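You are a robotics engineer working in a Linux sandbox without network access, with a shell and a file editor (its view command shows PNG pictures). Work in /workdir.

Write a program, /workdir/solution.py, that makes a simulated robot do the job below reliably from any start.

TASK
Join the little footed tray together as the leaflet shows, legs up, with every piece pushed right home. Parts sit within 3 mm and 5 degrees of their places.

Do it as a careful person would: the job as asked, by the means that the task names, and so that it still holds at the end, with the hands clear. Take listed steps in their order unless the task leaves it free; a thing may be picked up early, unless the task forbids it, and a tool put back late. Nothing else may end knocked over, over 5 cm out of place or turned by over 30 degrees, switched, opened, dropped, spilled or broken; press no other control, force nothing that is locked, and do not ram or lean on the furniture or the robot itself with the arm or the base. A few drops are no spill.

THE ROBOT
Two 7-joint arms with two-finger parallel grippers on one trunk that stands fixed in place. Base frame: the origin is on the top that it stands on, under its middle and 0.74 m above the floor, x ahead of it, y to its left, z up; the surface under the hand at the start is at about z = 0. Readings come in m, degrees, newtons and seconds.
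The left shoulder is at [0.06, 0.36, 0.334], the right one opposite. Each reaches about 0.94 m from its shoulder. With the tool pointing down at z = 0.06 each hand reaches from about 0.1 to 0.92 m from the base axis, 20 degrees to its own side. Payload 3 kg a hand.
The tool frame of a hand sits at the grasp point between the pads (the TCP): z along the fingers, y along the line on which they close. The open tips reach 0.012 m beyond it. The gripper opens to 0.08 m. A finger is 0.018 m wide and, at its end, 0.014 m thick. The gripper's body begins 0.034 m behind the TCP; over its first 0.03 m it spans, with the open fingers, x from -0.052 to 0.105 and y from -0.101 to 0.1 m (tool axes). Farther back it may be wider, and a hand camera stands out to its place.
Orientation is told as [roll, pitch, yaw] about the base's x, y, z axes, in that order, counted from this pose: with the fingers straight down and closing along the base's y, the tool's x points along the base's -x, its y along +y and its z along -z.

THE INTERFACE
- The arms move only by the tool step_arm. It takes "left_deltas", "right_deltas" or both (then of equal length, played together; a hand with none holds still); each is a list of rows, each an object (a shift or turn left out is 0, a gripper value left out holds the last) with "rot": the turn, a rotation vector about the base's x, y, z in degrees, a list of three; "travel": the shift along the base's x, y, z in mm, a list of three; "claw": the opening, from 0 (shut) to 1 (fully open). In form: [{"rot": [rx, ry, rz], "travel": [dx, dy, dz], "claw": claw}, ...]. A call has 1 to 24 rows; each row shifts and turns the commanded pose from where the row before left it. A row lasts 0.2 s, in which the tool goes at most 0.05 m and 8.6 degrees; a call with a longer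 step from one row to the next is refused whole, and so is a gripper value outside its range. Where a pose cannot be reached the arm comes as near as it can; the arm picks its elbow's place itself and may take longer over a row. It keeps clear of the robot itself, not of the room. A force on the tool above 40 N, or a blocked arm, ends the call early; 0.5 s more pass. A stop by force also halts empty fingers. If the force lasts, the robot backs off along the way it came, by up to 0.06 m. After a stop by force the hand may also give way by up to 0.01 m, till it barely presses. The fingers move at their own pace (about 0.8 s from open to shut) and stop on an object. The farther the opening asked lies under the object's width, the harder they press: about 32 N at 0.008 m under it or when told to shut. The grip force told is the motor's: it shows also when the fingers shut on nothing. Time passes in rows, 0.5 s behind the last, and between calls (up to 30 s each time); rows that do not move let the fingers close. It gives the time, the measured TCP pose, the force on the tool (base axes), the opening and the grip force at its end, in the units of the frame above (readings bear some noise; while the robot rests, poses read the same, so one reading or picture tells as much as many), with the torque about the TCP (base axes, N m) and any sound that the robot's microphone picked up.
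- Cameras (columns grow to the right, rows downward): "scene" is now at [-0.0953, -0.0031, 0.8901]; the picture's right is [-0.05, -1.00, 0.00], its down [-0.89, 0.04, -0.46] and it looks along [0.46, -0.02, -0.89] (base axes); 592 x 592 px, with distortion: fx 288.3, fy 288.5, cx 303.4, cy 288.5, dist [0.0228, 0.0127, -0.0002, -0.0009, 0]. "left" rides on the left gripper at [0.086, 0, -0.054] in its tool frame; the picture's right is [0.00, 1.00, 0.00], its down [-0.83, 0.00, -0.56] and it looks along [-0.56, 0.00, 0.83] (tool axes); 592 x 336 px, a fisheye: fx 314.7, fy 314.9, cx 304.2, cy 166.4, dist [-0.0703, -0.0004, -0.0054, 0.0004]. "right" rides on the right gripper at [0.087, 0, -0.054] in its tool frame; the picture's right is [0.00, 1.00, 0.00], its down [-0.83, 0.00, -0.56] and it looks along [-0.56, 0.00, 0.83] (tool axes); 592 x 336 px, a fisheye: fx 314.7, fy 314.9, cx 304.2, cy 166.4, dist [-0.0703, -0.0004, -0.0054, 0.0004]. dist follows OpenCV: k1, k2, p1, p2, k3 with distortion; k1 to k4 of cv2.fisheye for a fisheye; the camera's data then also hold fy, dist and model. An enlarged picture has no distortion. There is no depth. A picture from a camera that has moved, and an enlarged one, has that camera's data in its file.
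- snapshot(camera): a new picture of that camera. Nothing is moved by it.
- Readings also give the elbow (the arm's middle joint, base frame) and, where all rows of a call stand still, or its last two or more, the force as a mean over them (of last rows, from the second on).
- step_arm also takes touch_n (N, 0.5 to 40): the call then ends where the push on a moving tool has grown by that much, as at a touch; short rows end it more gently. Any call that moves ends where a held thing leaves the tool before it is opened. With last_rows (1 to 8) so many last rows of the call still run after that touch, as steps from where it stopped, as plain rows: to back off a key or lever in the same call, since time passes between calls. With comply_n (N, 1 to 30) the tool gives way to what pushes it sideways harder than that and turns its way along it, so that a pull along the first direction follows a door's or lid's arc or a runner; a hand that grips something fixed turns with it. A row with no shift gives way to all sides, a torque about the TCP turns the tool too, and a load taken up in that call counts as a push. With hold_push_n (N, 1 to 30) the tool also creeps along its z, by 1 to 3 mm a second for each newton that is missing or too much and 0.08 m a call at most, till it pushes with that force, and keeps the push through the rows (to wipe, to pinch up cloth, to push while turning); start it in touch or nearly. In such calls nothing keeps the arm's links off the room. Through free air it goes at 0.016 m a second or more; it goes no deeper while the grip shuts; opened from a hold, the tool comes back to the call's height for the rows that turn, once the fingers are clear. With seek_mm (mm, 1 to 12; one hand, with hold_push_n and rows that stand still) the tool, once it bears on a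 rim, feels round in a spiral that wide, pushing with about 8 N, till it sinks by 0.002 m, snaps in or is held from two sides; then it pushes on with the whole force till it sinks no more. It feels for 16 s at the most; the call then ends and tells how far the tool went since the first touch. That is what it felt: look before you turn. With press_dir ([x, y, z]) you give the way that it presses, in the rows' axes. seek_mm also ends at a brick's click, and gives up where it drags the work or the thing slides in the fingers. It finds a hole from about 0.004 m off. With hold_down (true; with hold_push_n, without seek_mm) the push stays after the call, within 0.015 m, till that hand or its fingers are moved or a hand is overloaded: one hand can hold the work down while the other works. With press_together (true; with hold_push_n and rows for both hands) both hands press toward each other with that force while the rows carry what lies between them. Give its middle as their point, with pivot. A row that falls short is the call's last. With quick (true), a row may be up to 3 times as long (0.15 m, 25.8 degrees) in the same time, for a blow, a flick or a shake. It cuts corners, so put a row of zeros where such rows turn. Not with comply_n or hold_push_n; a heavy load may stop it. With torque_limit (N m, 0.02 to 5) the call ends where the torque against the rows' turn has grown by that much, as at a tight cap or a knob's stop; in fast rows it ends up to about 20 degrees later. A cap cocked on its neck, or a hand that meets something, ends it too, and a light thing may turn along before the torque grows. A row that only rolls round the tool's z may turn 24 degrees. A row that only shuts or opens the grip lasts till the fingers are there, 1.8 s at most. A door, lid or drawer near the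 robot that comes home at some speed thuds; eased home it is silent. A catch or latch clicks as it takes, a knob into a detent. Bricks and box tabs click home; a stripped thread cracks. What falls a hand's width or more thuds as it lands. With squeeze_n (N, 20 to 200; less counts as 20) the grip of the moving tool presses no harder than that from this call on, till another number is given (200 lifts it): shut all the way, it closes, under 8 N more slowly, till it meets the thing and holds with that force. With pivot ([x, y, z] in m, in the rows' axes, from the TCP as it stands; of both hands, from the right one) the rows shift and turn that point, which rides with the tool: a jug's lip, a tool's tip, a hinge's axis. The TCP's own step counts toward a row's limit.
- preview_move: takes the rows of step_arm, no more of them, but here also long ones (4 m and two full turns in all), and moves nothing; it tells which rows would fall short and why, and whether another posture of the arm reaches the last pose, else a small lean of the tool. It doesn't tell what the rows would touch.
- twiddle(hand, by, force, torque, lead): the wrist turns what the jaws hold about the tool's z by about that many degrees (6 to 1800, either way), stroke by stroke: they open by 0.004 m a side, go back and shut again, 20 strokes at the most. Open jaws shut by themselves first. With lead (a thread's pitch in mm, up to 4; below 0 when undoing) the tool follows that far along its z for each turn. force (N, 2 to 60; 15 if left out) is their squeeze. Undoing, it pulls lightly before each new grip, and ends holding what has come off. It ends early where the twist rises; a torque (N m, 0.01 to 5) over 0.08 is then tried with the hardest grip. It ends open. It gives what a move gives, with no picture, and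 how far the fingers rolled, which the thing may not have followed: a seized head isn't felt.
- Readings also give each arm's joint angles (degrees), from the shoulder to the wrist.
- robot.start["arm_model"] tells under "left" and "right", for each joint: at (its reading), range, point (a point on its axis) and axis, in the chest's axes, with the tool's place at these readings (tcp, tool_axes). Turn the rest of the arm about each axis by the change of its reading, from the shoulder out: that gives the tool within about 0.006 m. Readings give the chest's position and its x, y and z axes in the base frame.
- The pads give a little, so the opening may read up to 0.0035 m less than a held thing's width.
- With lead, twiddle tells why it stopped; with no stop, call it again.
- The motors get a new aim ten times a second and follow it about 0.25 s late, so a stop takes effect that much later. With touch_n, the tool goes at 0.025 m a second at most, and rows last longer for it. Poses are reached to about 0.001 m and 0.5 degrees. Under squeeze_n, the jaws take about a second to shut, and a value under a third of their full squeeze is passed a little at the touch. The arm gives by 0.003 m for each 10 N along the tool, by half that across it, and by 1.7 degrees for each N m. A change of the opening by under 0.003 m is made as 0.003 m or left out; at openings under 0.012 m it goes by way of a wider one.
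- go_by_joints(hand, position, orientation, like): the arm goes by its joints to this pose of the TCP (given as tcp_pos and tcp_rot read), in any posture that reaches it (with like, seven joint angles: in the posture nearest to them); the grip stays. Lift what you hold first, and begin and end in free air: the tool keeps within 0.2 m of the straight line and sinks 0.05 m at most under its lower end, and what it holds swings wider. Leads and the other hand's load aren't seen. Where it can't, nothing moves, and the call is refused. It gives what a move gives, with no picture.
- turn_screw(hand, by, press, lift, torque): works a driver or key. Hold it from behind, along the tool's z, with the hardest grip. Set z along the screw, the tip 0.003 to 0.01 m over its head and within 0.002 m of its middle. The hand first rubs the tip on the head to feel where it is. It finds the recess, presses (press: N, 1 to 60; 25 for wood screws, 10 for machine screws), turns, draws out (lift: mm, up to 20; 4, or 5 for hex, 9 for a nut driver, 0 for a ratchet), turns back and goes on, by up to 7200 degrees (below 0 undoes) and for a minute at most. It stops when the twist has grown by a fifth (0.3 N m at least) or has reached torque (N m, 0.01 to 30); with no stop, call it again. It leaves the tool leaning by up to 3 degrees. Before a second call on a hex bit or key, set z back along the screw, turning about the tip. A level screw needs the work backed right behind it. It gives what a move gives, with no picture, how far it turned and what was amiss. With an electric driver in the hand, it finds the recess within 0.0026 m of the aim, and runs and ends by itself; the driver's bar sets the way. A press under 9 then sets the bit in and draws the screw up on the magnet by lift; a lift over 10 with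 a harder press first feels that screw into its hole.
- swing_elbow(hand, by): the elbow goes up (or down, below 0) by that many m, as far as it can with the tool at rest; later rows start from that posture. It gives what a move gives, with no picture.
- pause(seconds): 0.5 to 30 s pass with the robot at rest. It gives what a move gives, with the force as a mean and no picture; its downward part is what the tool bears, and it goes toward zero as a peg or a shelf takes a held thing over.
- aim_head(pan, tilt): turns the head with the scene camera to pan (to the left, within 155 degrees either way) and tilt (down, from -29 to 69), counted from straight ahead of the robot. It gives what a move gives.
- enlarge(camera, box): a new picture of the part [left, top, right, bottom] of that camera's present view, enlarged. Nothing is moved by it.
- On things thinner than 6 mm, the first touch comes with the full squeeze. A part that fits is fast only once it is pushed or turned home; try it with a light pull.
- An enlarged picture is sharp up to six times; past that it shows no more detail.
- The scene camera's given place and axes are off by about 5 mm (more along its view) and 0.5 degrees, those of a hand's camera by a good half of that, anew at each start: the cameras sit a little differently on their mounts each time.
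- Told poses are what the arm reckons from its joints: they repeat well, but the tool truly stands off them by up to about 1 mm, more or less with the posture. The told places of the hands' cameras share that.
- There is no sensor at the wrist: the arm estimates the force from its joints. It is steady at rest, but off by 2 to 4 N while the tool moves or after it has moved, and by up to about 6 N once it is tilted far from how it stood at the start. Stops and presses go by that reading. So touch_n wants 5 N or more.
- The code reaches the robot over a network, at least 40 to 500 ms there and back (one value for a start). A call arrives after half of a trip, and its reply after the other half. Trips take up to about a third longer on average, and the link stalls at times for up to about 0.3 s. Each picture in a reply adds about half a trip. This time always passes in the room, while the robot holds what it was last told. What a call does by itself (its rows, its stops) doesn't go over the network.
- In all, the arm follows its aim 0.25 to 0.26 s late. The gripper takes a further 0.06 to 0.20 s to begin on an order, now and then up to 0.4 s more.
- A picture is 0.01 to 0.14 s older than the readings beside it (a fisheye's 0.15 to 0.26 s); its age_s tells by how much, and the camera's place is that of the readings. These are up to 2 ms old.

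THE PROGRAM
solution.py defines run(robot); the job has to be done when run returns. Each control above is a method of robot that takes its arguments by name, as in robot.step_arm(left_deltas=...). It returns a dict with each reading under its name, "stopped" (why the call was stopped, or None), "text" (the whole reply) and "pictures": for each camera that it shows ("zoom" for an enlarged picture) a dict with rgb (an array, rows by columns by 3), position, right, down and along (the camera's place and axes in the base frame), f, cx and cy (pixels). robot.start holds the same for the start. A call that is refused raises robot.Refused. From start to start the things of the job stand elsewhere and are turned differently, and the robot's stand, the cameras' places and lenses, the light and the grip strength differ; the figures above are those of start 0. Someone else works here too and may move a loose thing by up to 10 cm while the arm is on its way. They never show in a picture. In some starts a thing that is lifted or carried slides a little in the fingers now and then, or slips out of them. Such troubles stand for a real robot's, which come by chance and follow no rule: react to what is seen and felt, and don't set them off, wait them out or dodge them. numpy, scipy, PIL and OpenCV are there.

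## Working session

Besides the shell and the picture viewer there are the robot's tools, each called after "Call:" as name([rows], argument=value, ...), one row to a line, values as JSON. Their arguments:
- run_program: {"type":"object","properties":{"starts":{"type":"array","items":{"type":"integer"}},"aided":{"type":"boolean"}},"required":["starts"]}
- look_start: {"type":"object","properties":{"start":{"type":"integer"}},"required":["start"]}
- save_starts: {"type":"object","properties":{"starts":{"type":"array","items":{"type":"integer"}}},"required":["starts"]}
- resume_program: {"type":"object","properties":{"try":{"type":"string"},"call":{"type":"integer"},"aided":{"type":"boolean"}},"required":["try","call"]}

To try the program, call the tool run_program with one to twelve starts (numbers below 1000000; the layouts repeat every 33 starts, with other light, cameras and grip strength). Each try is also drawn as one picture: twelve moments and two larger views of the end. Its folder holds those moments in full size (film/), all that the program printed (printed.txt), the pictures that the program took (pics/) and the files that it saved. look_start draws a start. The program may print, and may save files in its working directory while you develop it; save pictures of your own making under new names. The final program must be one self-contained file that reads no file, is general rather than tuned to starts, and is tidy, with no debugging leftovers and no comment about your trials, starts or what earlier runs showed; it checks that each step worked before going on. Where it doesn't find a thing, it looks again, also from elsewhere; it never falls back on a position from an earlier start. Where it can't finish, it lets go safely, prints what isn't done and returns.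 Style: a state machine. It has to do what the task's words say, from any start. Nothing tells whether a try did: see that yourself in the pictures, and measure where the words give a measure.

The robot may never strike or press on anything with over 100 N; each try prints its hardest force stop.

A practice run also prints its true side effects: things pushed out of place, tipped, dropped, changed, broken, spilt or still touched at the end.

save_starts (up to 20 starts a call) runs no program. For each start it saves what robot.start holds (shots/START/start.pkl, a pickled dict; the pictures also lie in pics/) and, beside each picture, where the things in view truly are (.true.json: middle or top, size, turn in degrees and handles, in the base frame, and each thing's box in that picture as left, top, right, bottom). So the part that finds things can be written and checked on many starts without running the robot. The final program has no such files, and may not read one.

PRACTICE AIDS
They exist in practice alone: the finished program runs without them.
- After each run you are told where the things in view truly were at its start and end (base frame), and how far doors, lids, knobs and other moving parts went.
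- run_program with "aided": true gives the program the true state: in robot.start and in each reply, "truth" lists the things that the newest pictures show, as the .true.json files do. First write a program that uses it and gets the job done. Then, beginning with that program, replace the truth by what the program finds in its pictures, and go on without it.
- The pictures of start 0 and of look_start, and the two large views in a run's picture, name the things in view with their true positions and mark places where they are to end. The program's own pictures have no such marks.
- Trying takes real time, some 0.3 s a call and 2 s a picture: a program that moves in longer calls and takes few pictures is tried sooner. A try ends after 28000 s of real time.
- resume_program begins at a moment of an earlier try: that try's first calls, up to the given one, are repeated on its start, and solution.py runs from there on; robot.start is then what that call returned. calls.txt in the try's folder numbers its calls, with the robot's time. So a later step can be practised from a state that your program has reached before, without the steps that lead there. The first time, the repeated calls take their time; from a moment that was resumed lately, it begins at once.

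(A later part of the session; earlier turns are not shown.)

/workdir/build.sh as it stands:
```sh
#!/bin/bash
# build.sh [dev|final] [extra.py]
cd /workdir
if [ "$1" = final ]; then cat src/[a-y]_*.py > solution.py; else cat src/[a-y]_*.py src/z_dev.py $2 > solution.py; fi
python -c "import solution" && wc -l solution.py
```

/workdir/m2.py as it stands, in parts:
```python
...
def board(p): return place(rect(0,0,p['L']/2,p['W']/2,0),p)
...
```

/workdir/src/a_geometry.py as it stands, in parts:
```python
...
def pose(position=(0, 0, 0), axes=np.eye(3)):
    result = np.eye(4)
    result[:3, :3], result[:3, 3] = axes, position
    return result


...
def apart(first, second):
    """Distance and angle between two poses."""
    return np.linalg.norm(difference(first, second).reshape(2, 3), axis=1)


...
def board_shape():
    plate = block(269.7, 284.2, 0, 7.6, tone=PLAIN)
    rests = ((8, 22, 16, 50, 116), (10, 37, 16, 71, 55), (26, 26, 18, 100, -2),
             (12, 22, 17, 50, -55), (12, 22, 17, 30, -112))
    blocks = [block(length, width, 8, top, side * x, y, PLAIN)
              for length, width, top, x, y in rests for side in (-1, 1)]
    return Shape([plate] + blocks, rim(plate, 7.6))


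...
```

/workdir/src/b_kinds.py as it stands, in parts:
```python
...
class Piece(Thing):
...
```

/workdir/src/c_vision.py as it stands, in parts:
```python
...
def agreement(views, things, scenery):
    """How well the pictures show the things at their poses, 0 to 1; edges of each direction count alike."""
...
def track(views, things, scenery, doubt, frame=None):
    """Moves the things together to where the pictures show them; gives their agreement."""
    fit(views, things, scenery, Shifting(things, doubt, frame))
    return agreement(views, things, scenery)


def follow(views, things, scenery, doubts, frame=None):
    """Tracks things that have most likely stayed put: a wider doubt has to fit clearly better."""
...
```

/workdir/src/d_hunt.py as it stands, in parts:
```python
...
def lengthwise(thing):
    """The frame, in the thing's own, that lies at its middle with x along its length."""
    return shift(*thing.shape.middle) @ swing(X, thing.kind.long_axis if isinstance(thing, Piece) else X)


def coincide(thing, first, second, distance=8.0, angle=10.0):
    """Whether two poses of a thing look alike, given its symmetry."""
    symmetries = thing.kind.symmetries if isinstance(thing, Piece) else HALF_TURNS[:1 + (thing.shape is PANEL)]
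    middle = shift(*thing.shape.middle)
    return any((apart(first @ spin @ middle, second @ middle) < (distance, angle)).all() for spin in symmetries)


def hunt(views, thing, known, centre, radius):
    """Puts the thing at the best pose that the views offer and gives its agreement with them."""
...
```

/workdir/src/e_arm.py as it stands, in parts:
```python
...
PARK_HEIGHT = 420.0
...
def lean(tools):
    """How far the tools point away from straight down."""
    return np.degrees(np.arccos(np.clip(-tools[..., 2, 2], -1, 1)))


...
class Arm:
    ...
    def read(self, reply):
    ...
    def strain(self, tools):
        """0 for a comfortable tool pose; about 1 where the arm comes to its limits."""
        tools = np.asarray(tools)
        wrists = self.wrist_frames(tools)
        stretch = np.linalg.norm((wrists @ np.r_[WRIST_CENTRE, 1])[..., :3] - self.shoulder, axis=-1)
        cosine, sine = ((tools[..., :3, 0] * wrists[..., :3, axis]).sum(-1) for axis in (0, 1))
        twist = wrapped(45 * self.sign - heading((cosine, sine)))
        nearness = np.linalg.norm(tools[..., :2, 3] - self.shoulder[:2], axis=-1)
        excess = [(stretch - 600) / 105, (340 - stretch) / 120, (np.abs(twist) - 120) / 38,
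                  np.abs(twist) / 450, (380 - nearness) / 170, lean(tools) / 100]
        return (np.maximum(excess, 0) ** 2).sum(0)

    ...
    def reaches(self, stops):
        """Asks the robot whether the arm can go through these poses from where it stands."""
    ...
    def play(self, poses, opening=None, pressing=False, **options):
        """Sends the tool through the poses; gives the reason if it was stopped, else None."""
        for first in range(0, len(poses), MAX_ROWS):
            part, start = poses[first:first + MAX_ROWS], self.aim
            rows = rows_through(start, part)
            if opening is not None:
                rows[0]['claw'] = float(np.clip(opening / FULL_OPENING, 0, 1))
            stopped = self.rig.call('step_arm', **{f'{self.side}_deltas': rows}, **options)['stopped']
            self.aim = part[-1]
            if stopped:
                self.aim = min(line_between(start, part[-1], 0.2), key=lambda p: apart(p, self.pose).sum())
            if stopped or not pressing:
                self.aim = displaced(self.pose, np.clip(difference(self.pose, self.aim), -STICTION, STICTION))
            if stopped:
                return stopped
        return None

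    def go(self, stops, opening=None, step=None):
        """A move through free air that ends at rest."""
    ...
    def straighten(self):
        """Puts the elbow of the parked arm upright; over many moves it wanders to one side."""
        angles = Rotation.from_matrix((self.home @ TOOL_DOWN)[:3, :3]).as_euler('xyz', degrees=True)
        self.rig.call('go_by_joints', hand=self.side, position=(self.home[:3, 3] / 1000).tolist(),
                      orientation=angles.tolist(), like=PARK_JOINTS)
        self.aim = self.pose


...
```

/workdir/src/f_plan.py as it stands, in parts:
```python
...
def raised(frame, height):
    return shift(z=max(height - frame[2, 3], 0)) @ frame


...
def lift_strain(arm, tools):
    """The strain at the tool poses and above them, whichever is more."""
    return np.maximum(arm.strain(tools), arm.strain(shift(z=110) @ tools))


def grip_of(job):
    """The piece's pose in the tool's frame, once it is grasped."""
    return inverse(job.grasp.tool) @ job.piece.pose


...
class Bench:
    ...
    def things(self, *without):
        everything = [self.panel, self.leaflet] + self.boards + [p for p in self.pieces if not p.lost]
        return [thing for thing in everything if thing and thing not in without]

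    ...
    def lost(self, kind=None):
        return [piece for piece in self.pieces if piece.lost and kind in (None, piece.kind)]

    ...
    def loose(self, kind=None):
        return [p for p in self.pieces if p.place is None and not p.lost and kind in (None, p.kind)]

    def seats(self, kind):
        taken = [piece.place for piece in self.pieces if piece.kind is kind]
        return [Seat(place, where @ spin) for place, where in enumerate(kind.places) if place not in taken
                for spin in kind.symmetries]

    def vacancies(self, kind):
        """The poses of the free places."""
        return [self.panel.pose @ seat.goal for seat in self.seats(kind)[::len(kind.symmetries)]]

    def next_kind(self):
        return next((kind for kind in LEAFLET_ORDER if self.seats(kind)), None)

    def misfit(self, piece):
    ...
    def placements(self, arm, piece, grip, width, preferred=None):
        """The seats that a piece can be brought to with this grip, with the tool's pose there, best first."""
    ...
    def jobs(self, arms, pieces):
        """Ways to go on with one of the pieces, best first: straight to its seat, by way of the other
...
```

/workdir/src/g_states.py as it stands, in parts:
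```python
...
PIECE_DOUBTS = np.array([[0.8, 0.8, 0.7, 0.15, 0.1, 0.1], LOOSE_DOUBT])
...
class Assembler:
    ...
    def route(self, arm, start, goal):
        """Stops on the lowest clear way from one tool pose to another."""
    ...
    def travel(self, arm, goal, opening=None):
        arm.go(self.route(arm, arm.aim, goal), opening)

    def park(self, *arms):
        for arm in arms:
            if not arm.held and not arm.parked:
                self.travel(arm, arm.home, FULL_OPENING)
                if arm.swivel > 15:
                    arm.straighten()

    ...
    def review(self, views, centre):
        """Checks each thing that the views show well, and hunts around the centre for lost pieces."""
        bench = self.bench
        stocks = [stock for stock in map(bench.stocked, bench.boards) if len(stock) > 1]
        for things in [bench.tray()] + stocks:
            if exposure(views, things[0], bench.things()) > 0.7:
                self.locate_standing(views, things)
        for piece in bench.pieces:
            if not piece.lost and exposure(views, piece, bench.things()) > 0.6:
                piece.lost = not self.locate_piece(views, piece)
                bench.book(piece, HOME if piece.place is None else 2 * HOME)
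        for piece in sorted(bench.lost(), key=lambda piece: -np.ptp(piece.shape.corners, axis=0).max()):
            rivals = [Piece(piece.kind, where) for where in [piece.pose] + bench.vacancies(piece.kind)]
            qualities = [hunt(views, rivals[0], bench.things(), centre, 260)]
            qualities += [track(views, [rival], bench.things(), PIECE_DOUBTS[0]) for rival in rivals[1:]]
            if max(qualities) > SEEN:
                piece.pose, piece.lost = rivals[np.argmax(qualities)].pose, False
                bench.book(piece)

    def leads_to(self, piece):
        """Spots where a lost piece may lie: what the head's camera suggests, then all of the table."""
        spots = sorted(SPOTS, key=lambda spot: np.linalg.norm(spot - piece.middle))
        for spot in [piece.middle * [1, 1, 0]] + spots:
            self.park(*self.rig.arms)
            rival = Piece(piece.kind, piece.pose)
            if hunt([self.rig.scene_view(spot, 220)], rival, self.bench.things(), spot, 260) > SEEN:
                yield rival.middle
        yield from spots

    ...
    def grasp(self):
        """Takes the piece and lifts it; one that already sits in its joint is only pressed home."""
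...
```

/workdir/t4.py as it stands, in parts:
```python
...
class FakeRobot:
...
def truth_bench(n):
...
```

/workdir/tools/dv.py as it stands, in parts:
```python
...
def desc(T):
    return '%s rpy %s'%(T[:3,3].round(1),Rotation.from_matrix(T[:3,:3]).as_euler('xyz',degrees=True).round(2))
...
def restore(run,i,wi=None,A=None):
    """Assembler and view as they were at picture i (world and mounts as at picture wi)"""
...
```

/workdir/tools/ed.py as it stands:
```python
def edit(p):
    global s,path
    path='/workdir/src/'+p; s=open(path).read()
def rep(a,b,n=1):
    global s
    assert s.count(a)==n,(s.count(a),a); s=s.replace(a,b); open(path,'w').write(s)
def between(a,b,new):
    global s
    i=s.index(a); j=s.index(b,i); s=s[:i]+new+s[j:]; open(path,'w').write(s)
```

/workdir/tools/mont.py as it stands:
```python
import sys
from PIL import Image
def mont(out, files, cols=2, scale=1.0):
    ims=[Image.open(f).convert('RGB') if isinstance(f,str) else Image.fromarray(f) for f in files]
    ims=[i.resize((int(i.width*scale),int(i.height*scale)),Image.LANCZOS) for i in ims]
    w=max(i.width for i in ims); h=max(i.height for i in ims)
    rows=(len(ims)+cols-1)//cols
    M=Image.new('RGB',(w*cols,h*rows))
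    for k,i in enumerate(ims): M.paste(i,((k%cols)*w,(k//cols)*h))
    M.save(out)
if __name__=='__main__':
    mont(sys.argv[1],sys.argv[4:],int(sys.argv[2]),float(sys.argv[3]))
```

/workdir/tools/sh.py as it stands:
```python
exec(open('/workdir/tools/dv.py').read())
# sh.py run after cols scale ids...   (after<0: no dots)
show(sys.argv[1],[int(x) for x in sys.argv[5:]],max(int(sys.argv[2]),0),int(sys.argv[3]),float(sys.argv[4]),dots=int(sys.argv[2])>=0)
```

```bash
cd /workdir && sed -n 1,72p runs/022_start8/log.txt | cut -c1-160; python tools/sh.py 022_start8 -1 3 0.8 34 35 36 37 38 39
```

```text
[survey] t=0 cpu=0 
   pic 0 scene
   hunt leaflet q 0.63 [171.2  53.2 131.2] [-0.2 -0.2 95.6] 1.1s
   pic 1 scene
   hunt panel q 0.86 [542.3 -68.    7.5] [  0.1  -0.4 176.2] 1.1s
   pic 2 scene
   hunt board q 0.81 [537.8 222.3  60.4] [ 0.4  0.3 85.8] 1.6s
   pic 3 scene
   hunt board q 0.78 [ 576.7 -367.8   62.1] [ 0.5 -0.  88. ] 2.1s
[calibrate] t=10 cpu=5 
   pic 4 scene
   pic 5 scene
   pic 6 left
   pic 7 left
   pic 8 left
    straighten left [-56.8, -23.5, -1.1, 130.1, -0.4, 73.2, 0.3] None
   pic 9 right
   pic 10 right
   pic 11 right
   track leaflet 1 q 0.62 [ 6.7  3.6  0.5  0.2 -0.2 -0. ] sd 6.0
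   track panel 1 q 0.75 [-0.   0.   0.1 -0.  -0.  -0. ] sd 0.8
   track panel 1 q 0.75 [-0.   0.   0.1 -0.  -0.  -0. ] sd 5.0
   track board 6 q 0.64 [-0.  0. -0.  0.  0.  0.] sd 0.8
   track board 6 q 0.64 [-0.  0. -0.  0.  0.  0.] sd 5.0
   track long apron 1 q 0.66 [-0. -0.  0. -0.  0.  0.] sd 0.8
   track long apron 1 q 0.66 [-0.  -0.   0.  -0.1  0.1 -0. ] sd 3.0
   track short apron 1 q 0.65 [-0.1 -0.1 -0.1 -0.   0.   0. ] sd 0.8
   track short apron 1 q 0.65 [-0.1 -0.1 -0.  -0.2  0.1 -0. ] sd 3.0
   track leg 1 q 0.58 [-0.2  0.1  0.   0.   0.  -0. ] sd 0.8
   track leg 1 q 0.58 [-0.2  0.1  0.1  1.5  0.2 -0. ] sd 3.0
   track leg 1 q 0.57 [-0.2  0.1 -0.  -0.  -0.  -0. ] sd 0.8
   track leg 1 q 0.57 [-0.2  0.1 -0.  -1.9 -0.1 -0.1] sd 3.0
   hunt leg q 0.23 [435.8 277.3  23.8] [-176.5   -6.7  -92.6] 2.4s
   track stretcher 1 q 0.67 [0.1 0.  0.2 0.  0.  0. ] sd 0.8
   track stretcher 1 q 0.67 [0.1 0.  0.3 0.1 0.  0. ] sd 3.0
   hunt foot runner q 0.74 [431.  234.5  23.2] [178.9   0.   85.7] 2.4s
   track foot runner 1 q 0.09 [-0.5  0.  -0.4 -0.  -0.   0. ] sd 0.8
   track foot runner 1 q 0.07 [ 0.1 -1.3 -0.2  0.  -0.   0. ] sd 0.8
   track panel 1 q 0.90 [ 0.  -0.1  0.1 -0.  -0.  -0. ] sd 0.8
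   track panel 1 q 0.90 [ 0.  -0.1  0.1 -0.  -0.  -0. ] sd 5.0
   track board 6 q 0.78 [ 0.  -0.  -0.1 -0.  -0.  -0. ] sd 0.8
   track board 6 q 0.78 [ 0.  -0.  -0.1 -0.  -0.  -0. ] sd 5.0
   track long apron 1 q 0.81 [ 0.   0.1  0.1  0.1  0.  -0. ] sd 0.8
   track long apron 1 q 0.81 [ 0.   0.1  0.1  0.4  0.1 -0. ] sd 3.0
   track short apron 1 q 0.79 [-0.  -0.1 -0.   0.  -0.  -0. ] sd 0.8
   track short apron 1 q 0.79 [-0.  -0.  -0.   0.3 -0.  -0. ] sd 3.0
   track leg 1 q 0.76 [-0.1  0.1  0.   0.1  0.1 -0. ] sd 0.8
   track leg 1 q 0.76 [-0.1  0.1  0.1  0.9  0.2 -0.1] sd 3.0
   track leg 1 q 0.74 [-0.1  0.1  0.  -0.   0.  -0. ] sd 0.8
   track leg 1 q 0.75 [-0.1  0.  -0.  -1.4 -0.  -0. ] sd 3.0
   track stretcher 1 q 0.83 [ 0.   0.   0.2  0.  -0.   0. ] sd 0.8
   track stretcher 1 q 0.82 [ 0.   0.   0.2  0.3 -0.   0. ] sd 3.0
   hunt foot runner q 0.84 [ 430.5 -425.2   13.5] [171.8  -2.7  74.8] 3.5s
   track foot runner 1 q 0.07 [ 0.1 -0.3 -0.4  0.  -0.  -0. ] sd 0.8
   track foot runner 1 q 0.25 [ 0.7  0.2 -0.   0.   0.   0. ] sd 0.8
   mounts [[-2.44, 1.09, -1.33, -0.1, 0.17, -0.37], [-2.12, 2.84, 2.4, 0.36, 0.0, -0.45], [-1.7, -1.37, -1.2, 0.35, -0.1, 0.26]]
[choose] t=59 cpu=18 
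[approach] t=80 cpu=19 left long apron cost 0.00 open 28 place 0
   pic 12 left
   track long apron 1 q 0.69 [-0.4 -0.   0.2 -0.  -0.  -0. ] sd 0.8
   track long apron 1 q 0.69 [-0.4 -0.   0.2 -0.   0.  -0. ] sd 5.0
[grasp] t=86 cpu=19 
    l [601.9 235.6 155.6] [  0.    0.3 -94.6] F[-1.4  0.5 -1.3] gap 28.0 j[-16  18  29] 
    l [601.6 235.4  33. ] [  0.    0.3 -94.6] F[ 0.4  1.1 -2.1] gap 28.0 j[-9 34 20] 
    l [601.6 235.4  33.1] [  0.    0.3 -94.6] F[ 0.3  1.1 -2. ] gap 8.0 j[-9 34 20] 
    l [602.7 235.7  53. ] [  0.    0.3 -94.6] F[-0.5  1.4 -3. ] gap 8.0 j[-10  32  21] 
[carry] t=96 cpu=19 
[line_up] t=101 cpu=19 
   pic 13 left
   track panel 1 q 0.85 [-0.9 -0.1  0.7  0.  -0.   0.1] sd 0.8
   track panel 1 q 0.85 [-1.  -0.1  0.7  0.  -0.   0.1] sd 5.0
   pic 14 scene
```

View /workdir/view/a.png

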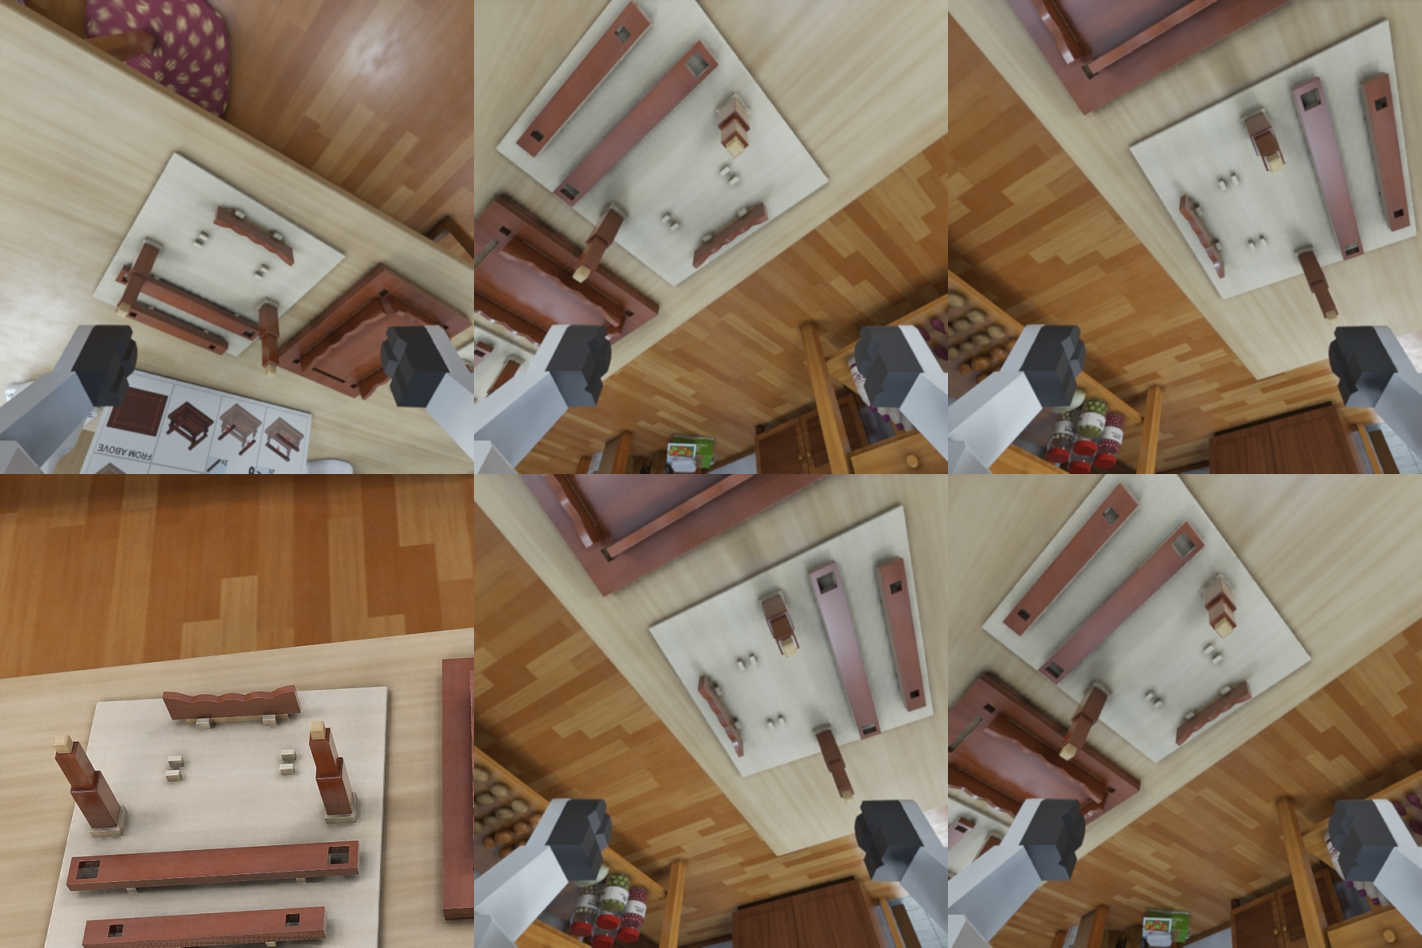

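```bash
cd /workdir && cp -r src src_v4 && cat > /tmp/e1.py <<'EOF'
exec(open('/workdir/tools/ed.py').read())
edit('a_geometry.py')
rep("""    rests = ((8, 22, 16, 50, 116), (10, 37, 16, 71, 55), (26, 26, 18, 100, -2),
             (12, 22, 17, 50, -55), (12, 22, 17, 30, -112))
""","""    rests = [(8, 22, 16, 50, 116), (10, 37, 16, 71, 55), (26, 26, 18, 100, -2)]
    rests += [(12, 6.5, 17, x, y + cheek) for x, y in ((50, -55), (30, -112)) for cheek in (-7.75, 7.75)]
""")
edit('e_arm.py')
rep("""        excess = [(stretch - 600) / 105, (340 - stretch) / 120, (np.abs(twist) - 120) / 38,
                  np.abs(twist) / 450, (380 - nearness) / 170, lean(tools) / 100]
""","""        excess = [(stretch - 600) / 105, (340 - stretch) / 120, (255 - stretch) / 22, (380 - nearness) / 170,
                  (np.abs(twist) - 120) / 38, np.abs(twist) / 450, lean(tools) / 100]
""")
rep("""            self.aim = part[-1]
            if stopped:
""","""            self.aim = part[-1]
            if not stopped and (apart(self.pose, self.aim) > (12, 6)).any():
                stopped = 'it fell short'
            if stopped:
""")
rep('''        """Puts the elbow of the parked arm upright; over many moves it wanders to one side."""''',
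    '''        """Parks the arm by its joints, with the elbow upright; over many moves that wanders to one side."""''')
edit('f_plan.py')
between('''    def vacancies(self, kind):''','''    def next_kind''','''    def vacancies(self, kind):
        """The poses of the free places and of the empty stands."""
        stands = [board.pose @ where for board in self.boards for where in kind.shelf]
        return ([self.panel.pose @ seat.goal for seat in self.seats(kind)[::len(kind.symmetries)]]
                + [where for where in stands if not any(coincide(p, p.pose, where) for p in self.loose(kind))])

''')
edit('g_states.py')
rep("""                self.travel(arm, arm.home, FULL_OPENING)
                if arm.swivel > 15:
""","""                stops = self.route(arm, arm.aim, arm.home)
                arm.go(stops if arm.reaches(stops) else [raised(arm.aim, PARK_HEIGHT)], FULL_OPENING)
                if arm.swivel > 15 or not arm.parked:
""")
rep("""            rivals = [Piece(piece.kind, where) for where in [piece.pose] + bench.vacancies(piece.kind)]
            qualities = [hunt(views, rivals[0], bench.things(), centre, 260)]
            qualities += [track(views, [rival], bench.things(), PIECE_DOUBTS[0]) for rival in rivals[1:]]
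""","""            rivals = [Piece(piece.kind, where) for where in [piece.pose] * 2 + bench.vacancies(piece.kind)]
            qualities = [hunt(views, rivals[0], bench.things(), centre, 260)]
            qualities += [follow(views, [rival], bench.things(), PIECE_DOUBTS, rival.pose @ lengthwise(rival))
                          for rival in rivals[1:]]
""")
rep("""                yield rival.middle
""","""                piece.pose = rival.pose
                yield piece.middle
""")
EOF
python /tmp/e1.py && cat t4.py && cat tools/mc.py
```

```text
exec(open('/workdir/tools/dv.py').read())
class FakeRobot:
    class Refused(Exception): pass
    def __init__(s,n): s.start=ld('shots/%d/start.pkl'%n)
def truth_bench(n):
    tr=json.load(open('shots/%d/pics/000_scene.true.json'%n))['things']; b=Bench()
    P=lambda t:shift(*np.array(t['centre'][:2])*1000)@turn(Z,t['yaw'])
    for t in tr:
        if 'panel' in t['name']: b.panel=Thing('panel',PANEL,P(t))
        if 'leaflet' in t['name']: b.leaflet=Thing('leaflet',LEAFLET,P(t))
        if 'board' in t['name']:
            b.boards.append(Thing('board',BOARD,P(t))); b.pieces+=[Piece(k,P(t)@w) for k in LEAFLET_ORDER for w in k.shelf]
        if 'runner' in t['name']: b.pieces.append(Piece(RUNNER,shift(z=t['foot_top_z'][1]*1000-14)@P(t)))
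    return b
if __name__=='__main__':
  for n in map(int,sys.argv[1:]):
    A=Assembler(FakeRobot(n)); A.bench=b=truth_bench(n); print('start',n)
    while b.next_kind() and b.loose(b.next_kind()):
        t=time.time(); j=next(b.jobs(A.rig.arms,b.loose(b.next_kind())),None)
        if not j: print('none'); break
        grip=inverse(j.grasp.tool)@j.piece.pose; seat=next(b.placements(j.arm,j.piece,grip,j.grasp.hold.width,j.place),[None])[0]
        if not seat: print('detour',j.piece.name); break
        end=b.panel.pose@seat.goal@inverse(grip)
        j.arm.held,j.arm.grip=j.piece,grip; r=A.route(j.arm,shift(z=20)@j.grasp.tool,shift(z=j.piece.kind.entry+20)@end); j.arm.held=None
        print(j.arm.side,j.piece.name,'cost %.2f'%j.grasp.cost,'open',j.grasp.opening,inverse(grip)[:3,3].round(1),j.arm.polar(j.grasp.tool).round(),j.arm.polar(end).round(),j.arm.strain([j.grasp.tool,end]),'carry z %d'%r[0][2,3],'%.1fs'%(time.time()-t))
        j.piece.place=seat.place; j.piece.pose=b.panel.pose@seat.goal
# mc.py first last : random drop poses -> which plan
import sys
src=open('/workdir/t4.py').read().split("if __name__")[0]; exec(src)
def rest(b,piece,xy,rng):
    ob=[t for t in b.obstacles(piece) if t is not TRUNK]; model=lengthwise(piece); yaw=rng.uniform(0,360)
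    def at(z,r,p): return shift(xy[0],xy[1],z)@turn(Z,yaw)@turn(Y,p)@turn(X,r)@inverse(model)
    ob=[t for t in ob if t is TABLE or np.linalg.norm(t.middle[:2]-xy)<330]
    def height(r,p):
        z=175.0
        for _ in range(40):
            c=clearance(piece.shape,at(z,r,p),ob)
            if c<0.15: break
            z-=c
        return z
    r=rng.choice([90,-90]) if 'apron' in piece.name else rng.choice([0,0,0,90]) ; p=0.0; z=height(r,p)
    if z<45 or rng.random()<1:
        for step in (16,8,8,4,4,2,1):
            for dr,dp in ((0,1),(0,-1),(2,0),(-2,0)):
                while abs(p+dp*step)<60:
                    z2=height(r+dr*step,p+dp*step)
                    if z2<z-0.05: z,r,p=z2,r+dr*step,p+dp*step
                    else: break
    return at(z,r,p)
def stage(n,k):
    A=Assembler(FakeRobot(n)); A.bench=b=truth_bench(n)
    for _ in range(k):
        kind=b.next_kind(); s=b.seats(kind)[0]; p=b.loose(kind)[0]; p.place=s.place; p.pose=b.panel.pose@s.goal
    return A,b
def classify(A,b,p):
    arms=A.rig.arms; j=next(b.jobs(arms,[p]),None)
    if not j: return 'NONE',j
    if j.grasp.hold is None: return 'drag',j
    grip=inverse(j.grasp.tool)@j.piece.pose; w=j.grasp.hold.width
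    if j.piece is not p: return 'blocker',j
    if j.place is not None: return 'direct' if max(j.arm.strain(np.array([j.grasp.tool,j.target])))<1.3 else 'hard',j
    return 'handover' if j.target[2,3]>150 else 'setdown',j
def case(i):
    rng=np.random.default_rng(i); n=int(rng.choice([0,2,3,4,5,6,7,8,9,11,12,13,16,17,18,19,22,25,26,27]))
    k=int(rng.integers(12)); A,b=stage(n,k); kind=b.next_kind(); p=b.loose(kind)[0]
    end=transform(b.panel.pose@b.seats(kind)[0].goal,p.shape.middle); xy=(p.middle+(end-p.middle)*rng.uniform(0,1))[:2]+rng.normal(0,35,2)
    return A,b,p,xy,rng,n,k
if __name__=='__main__':
  import os
  os.makedirs('/tmp/mc',exist_ok=True)
  for i in range(int(sys.argv[1]),int(sys.argv[2])):
    try: A,b,p,xy,rng,n,k=case(i)
    except Exception as e: continue
    f='/tmp/mc/%d.npy'%i
    if not os.path.exists(f): np.save(f,rest(b,p,xy,rng))
    p.pose=np.load(f); t=time.time()
    c,j=classify(A,b,p); L=p.pose@lengthwise(p)
    print(i,c,p.name.replace(' ','_'),'n',n,'k',k,'z %.0f slope %.0f'%(p.middle[2],90-angle_between(L[:3,0],Z)),'stray' if p in b.strays() else '-','%.1fs'%(time.time()-t),flush=True)
```

```bash
cd /workdir && cat > t19.py <<'EOF'
src=open('/workdir/t4.py').read().split("if __name__")[0]; exec(src)
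for n in map(int,sys.argv[1:]):
    A=Assembler(FakeRobot(n)); A.bench=b=truth_bench(n); out=[]
    while b.next_kind() and b.loose(b.next_kind()):
        j=next(b.jobs(A.rig.arms,b.loose(b.next_kind())),None)
        if not j: out.append('none'); break
        seat=next(b.placements(j.arm,j.piece,grip_of(j),j.grasp.hold.width,j.place),[None])[0]
        s=max(lift_strain(j.arm,np.array([j.grasp.tool,j.target])))
        tag='' if seat else 'DETOUR'
        seat=seat or b.seats(j.piece.kind)[0]
        out.append('%s%s%.1f'%(tag,j.arm.side[0],s))
        j.piece.place=seat.place; j.piece.pose=b.panel.pose@seat.goal
    print(n,' '.join(out),flush=True)
EOF
(python t19.py $(seq 0 2 32) > /tmp/a.txt &  python t19.py $(seq 1 2 32) > /tmp/b.txt; wait); sort -n /tmp/a.txt /tmp/b.txt
```

```text
0 r0.0 l0.0 r0.0 l0.0 l0.0 r0.0 r0.0 l0.0 r0.0 l0.0 l0.4 r0.5
1 r0.0 l0.0 l0.0 r0.0 r0.0 l0.0 r0.0 l0.0 r0.0 l0.0 l0.1 l0.1
2 r0.0 l0.0 l0.0 r0.0 r0.0 l0.0 l0.0 r0.0 r0.0 l0.0 r0.1 r0.0
3 l0.0 r0.0 l0.0 r0.0 l0.0 r0.0 l0.0 r0.0 r0.0 l0.1 r0.2 r0.4
4 r0.0 l0.0 l0.0 r0.0 r0.0 l0.0 r0.0 l0.0 r0.0 l0.0 l0.0 l0.1
5 r0.0 l0.0 r0.0 l0.0 l0.0 r0.0 r0.0 l0.0 r0.0 l0.0 r0.0 l0.1
6 r0.0 l0.0 l0.0 r0.0 l0.0 r0.0 l0.0 r0.0 l0.0 r0.0 r0.4 l0.6
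7 l0.0 r0.0 r0.0 l0.1 l0.0 r0.0 l0.0 r0.0 r0.0 l0.0 r0.0 r0.2
8 l0.0
9 l0.0 r0.0 l0.0 r0.0 r0.0 l0.0 l0.0 r0.0 r0.0 l0.0 r0.0 l0.8
10 l0.0 r0.0 r0.1 l0.0 r0.0 l0.0 r0.0 l0.3 r0.1 r0.0 r0.1 r0.4
11 r0.0 l0.0 l0.0 r0.0 l0.0 r0.0 r0.0 l0.0 l0.0 r0.0 r0.2 l0.0
12 l0.0 r0.0 l0.0 r0.0 r0.0 l0.0 l0.0 r0.0 r0.0 l0.0 l0.0 l0.1
13 l0.0 r0.0 l0.1 r0.1 l0.0 r0.0 r0.0 l0.0 r0.0 l0.0 l0.2 r0.3
14 l0.2
15 r0.0 l0.0 l0.0 r0.0 r0.0 l0.0 r0.0 l0.0 r0.0 l0.5 l0.0 r0.0
16 l0.0 r0.0 r0.0 l0.0 l0.0 r0.0 r0.0 l0.0 l0.0 r0.0 r0.2 r0.0
17 r0.0 l0.0 l0.0 r0.0 r0.0 l0.0 l0.0 r0.0 r0.0 l0.0 r0.3 l0.4
18 l0.0 r0.0 r0.0 l0.0 l0.0 r0.0 l0.0 r0.0 l0.0 r0.0 r0.2 l0.2
19 l0.0 r0.0 r0.0 l0.0 l0.0 r0.0 l0.0 r0.0 l0.0 r0.0 r0.1 l0.5
20 r0.0 l0.0 l0.0 r0.0 r0.0 l0.0 l0.0 r0.0 r0.1 l0.1 l0.0 r0.0
21 l0.0
22 r0.0 l0.0 l0.0 r0.0 r0.0 l0.0 l0.0 r0.0 r0.0 l0.0 l0.1 r0.5
23 l0.0 l0.2 l0.0 l0.6 l0.0 l0.0 l0.0 l0.2 l0.0 l0.0 l0.0 l0.0
24 r0.1 l1.1 r0.2 DETOURl0.1 r0.0 l0.3 r0.4 l0.4 r0.3 l0.6 l0.5 l0.9
25 r0.0 l0.0 l0.0 r0.0 r0.0 l0.0 r0.0 l0.0 r0.0 l0.0 r0.0 l0.2
26 r0.0 l0.0 l0.0 r0.0 r0.0 l0.0 r0.0 l0.0 l0.0 l0.2 l0.2 r0.3
27 r0.0 l0.0 r0.0 l0.0 r0.0 l0.0 r0.0 l0.0 l0.1 l0.1 l0.1 r0.4
28 r0.0 l0.0 r0.0 l0.0 l0.0 r0.0 l0.0 r0.0 r0.0 r0.1 l0.4 r0.4
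29 r0.0 l0.0 l0.0 r0.0 l0.0 r0.0 r0.0 l0.0 r0.1 l0.2 l0.3 r0.5
30 r0.1 l0.0 l0.0 r0.0 l0.0 r0.0 l0.0 l0.1 r0.0 l0.0 l0.1 r0.4
31 r0.0 l0.0 r0.0 l0.0 r0.0 l0.0 r0.0 l0.0 l0.0 r0.0 l0.1 l0.1
32 r0.0 l0.0 l0.0 r0.0 r0.0 r0.0 l0.1 l0.0 r0.0 l0.0 r0.0 l0.5
```

```bash
cd /workdir && cat > t20.py <<'EOF'
exec(open('/workdir/tools/dv.py').read())
A,v=restore('022_start8',36); vs=[restore('022_start8',i,A=A)[1] for i in (34,35,36)]
p=A.bench.lost()[0]; print(desc(p.pose)); 
r=Piece(p.kind,p.pose); print(hunt(vs,r,A.bench.things(),p.middle*[1,1,0],260),desc(r.pose))
t=time.time(); A.review(vs,p.middle*[1,1,0]); print(p.lost,desc(p.pose),agreement(vs,[p],A.bench.things()),time.time()-t)
EOF
python t20.py && ./build.sh dev /tmp/x.py && cat /tmp/x.py
```

```text
[657.9 217.   62.1] rpy [ 0.2  -0.04 85.5 ]
0.647725876411289 [657.8 217.5   7.4] rpy [ 0.02  0.12 85.61]
False [657.6 217.5   7.3] rpy [ -0.48  -0.09 -94.38] 0.6482500958977158 8.735826253890991
2002 solution.py
_MAX=10
```

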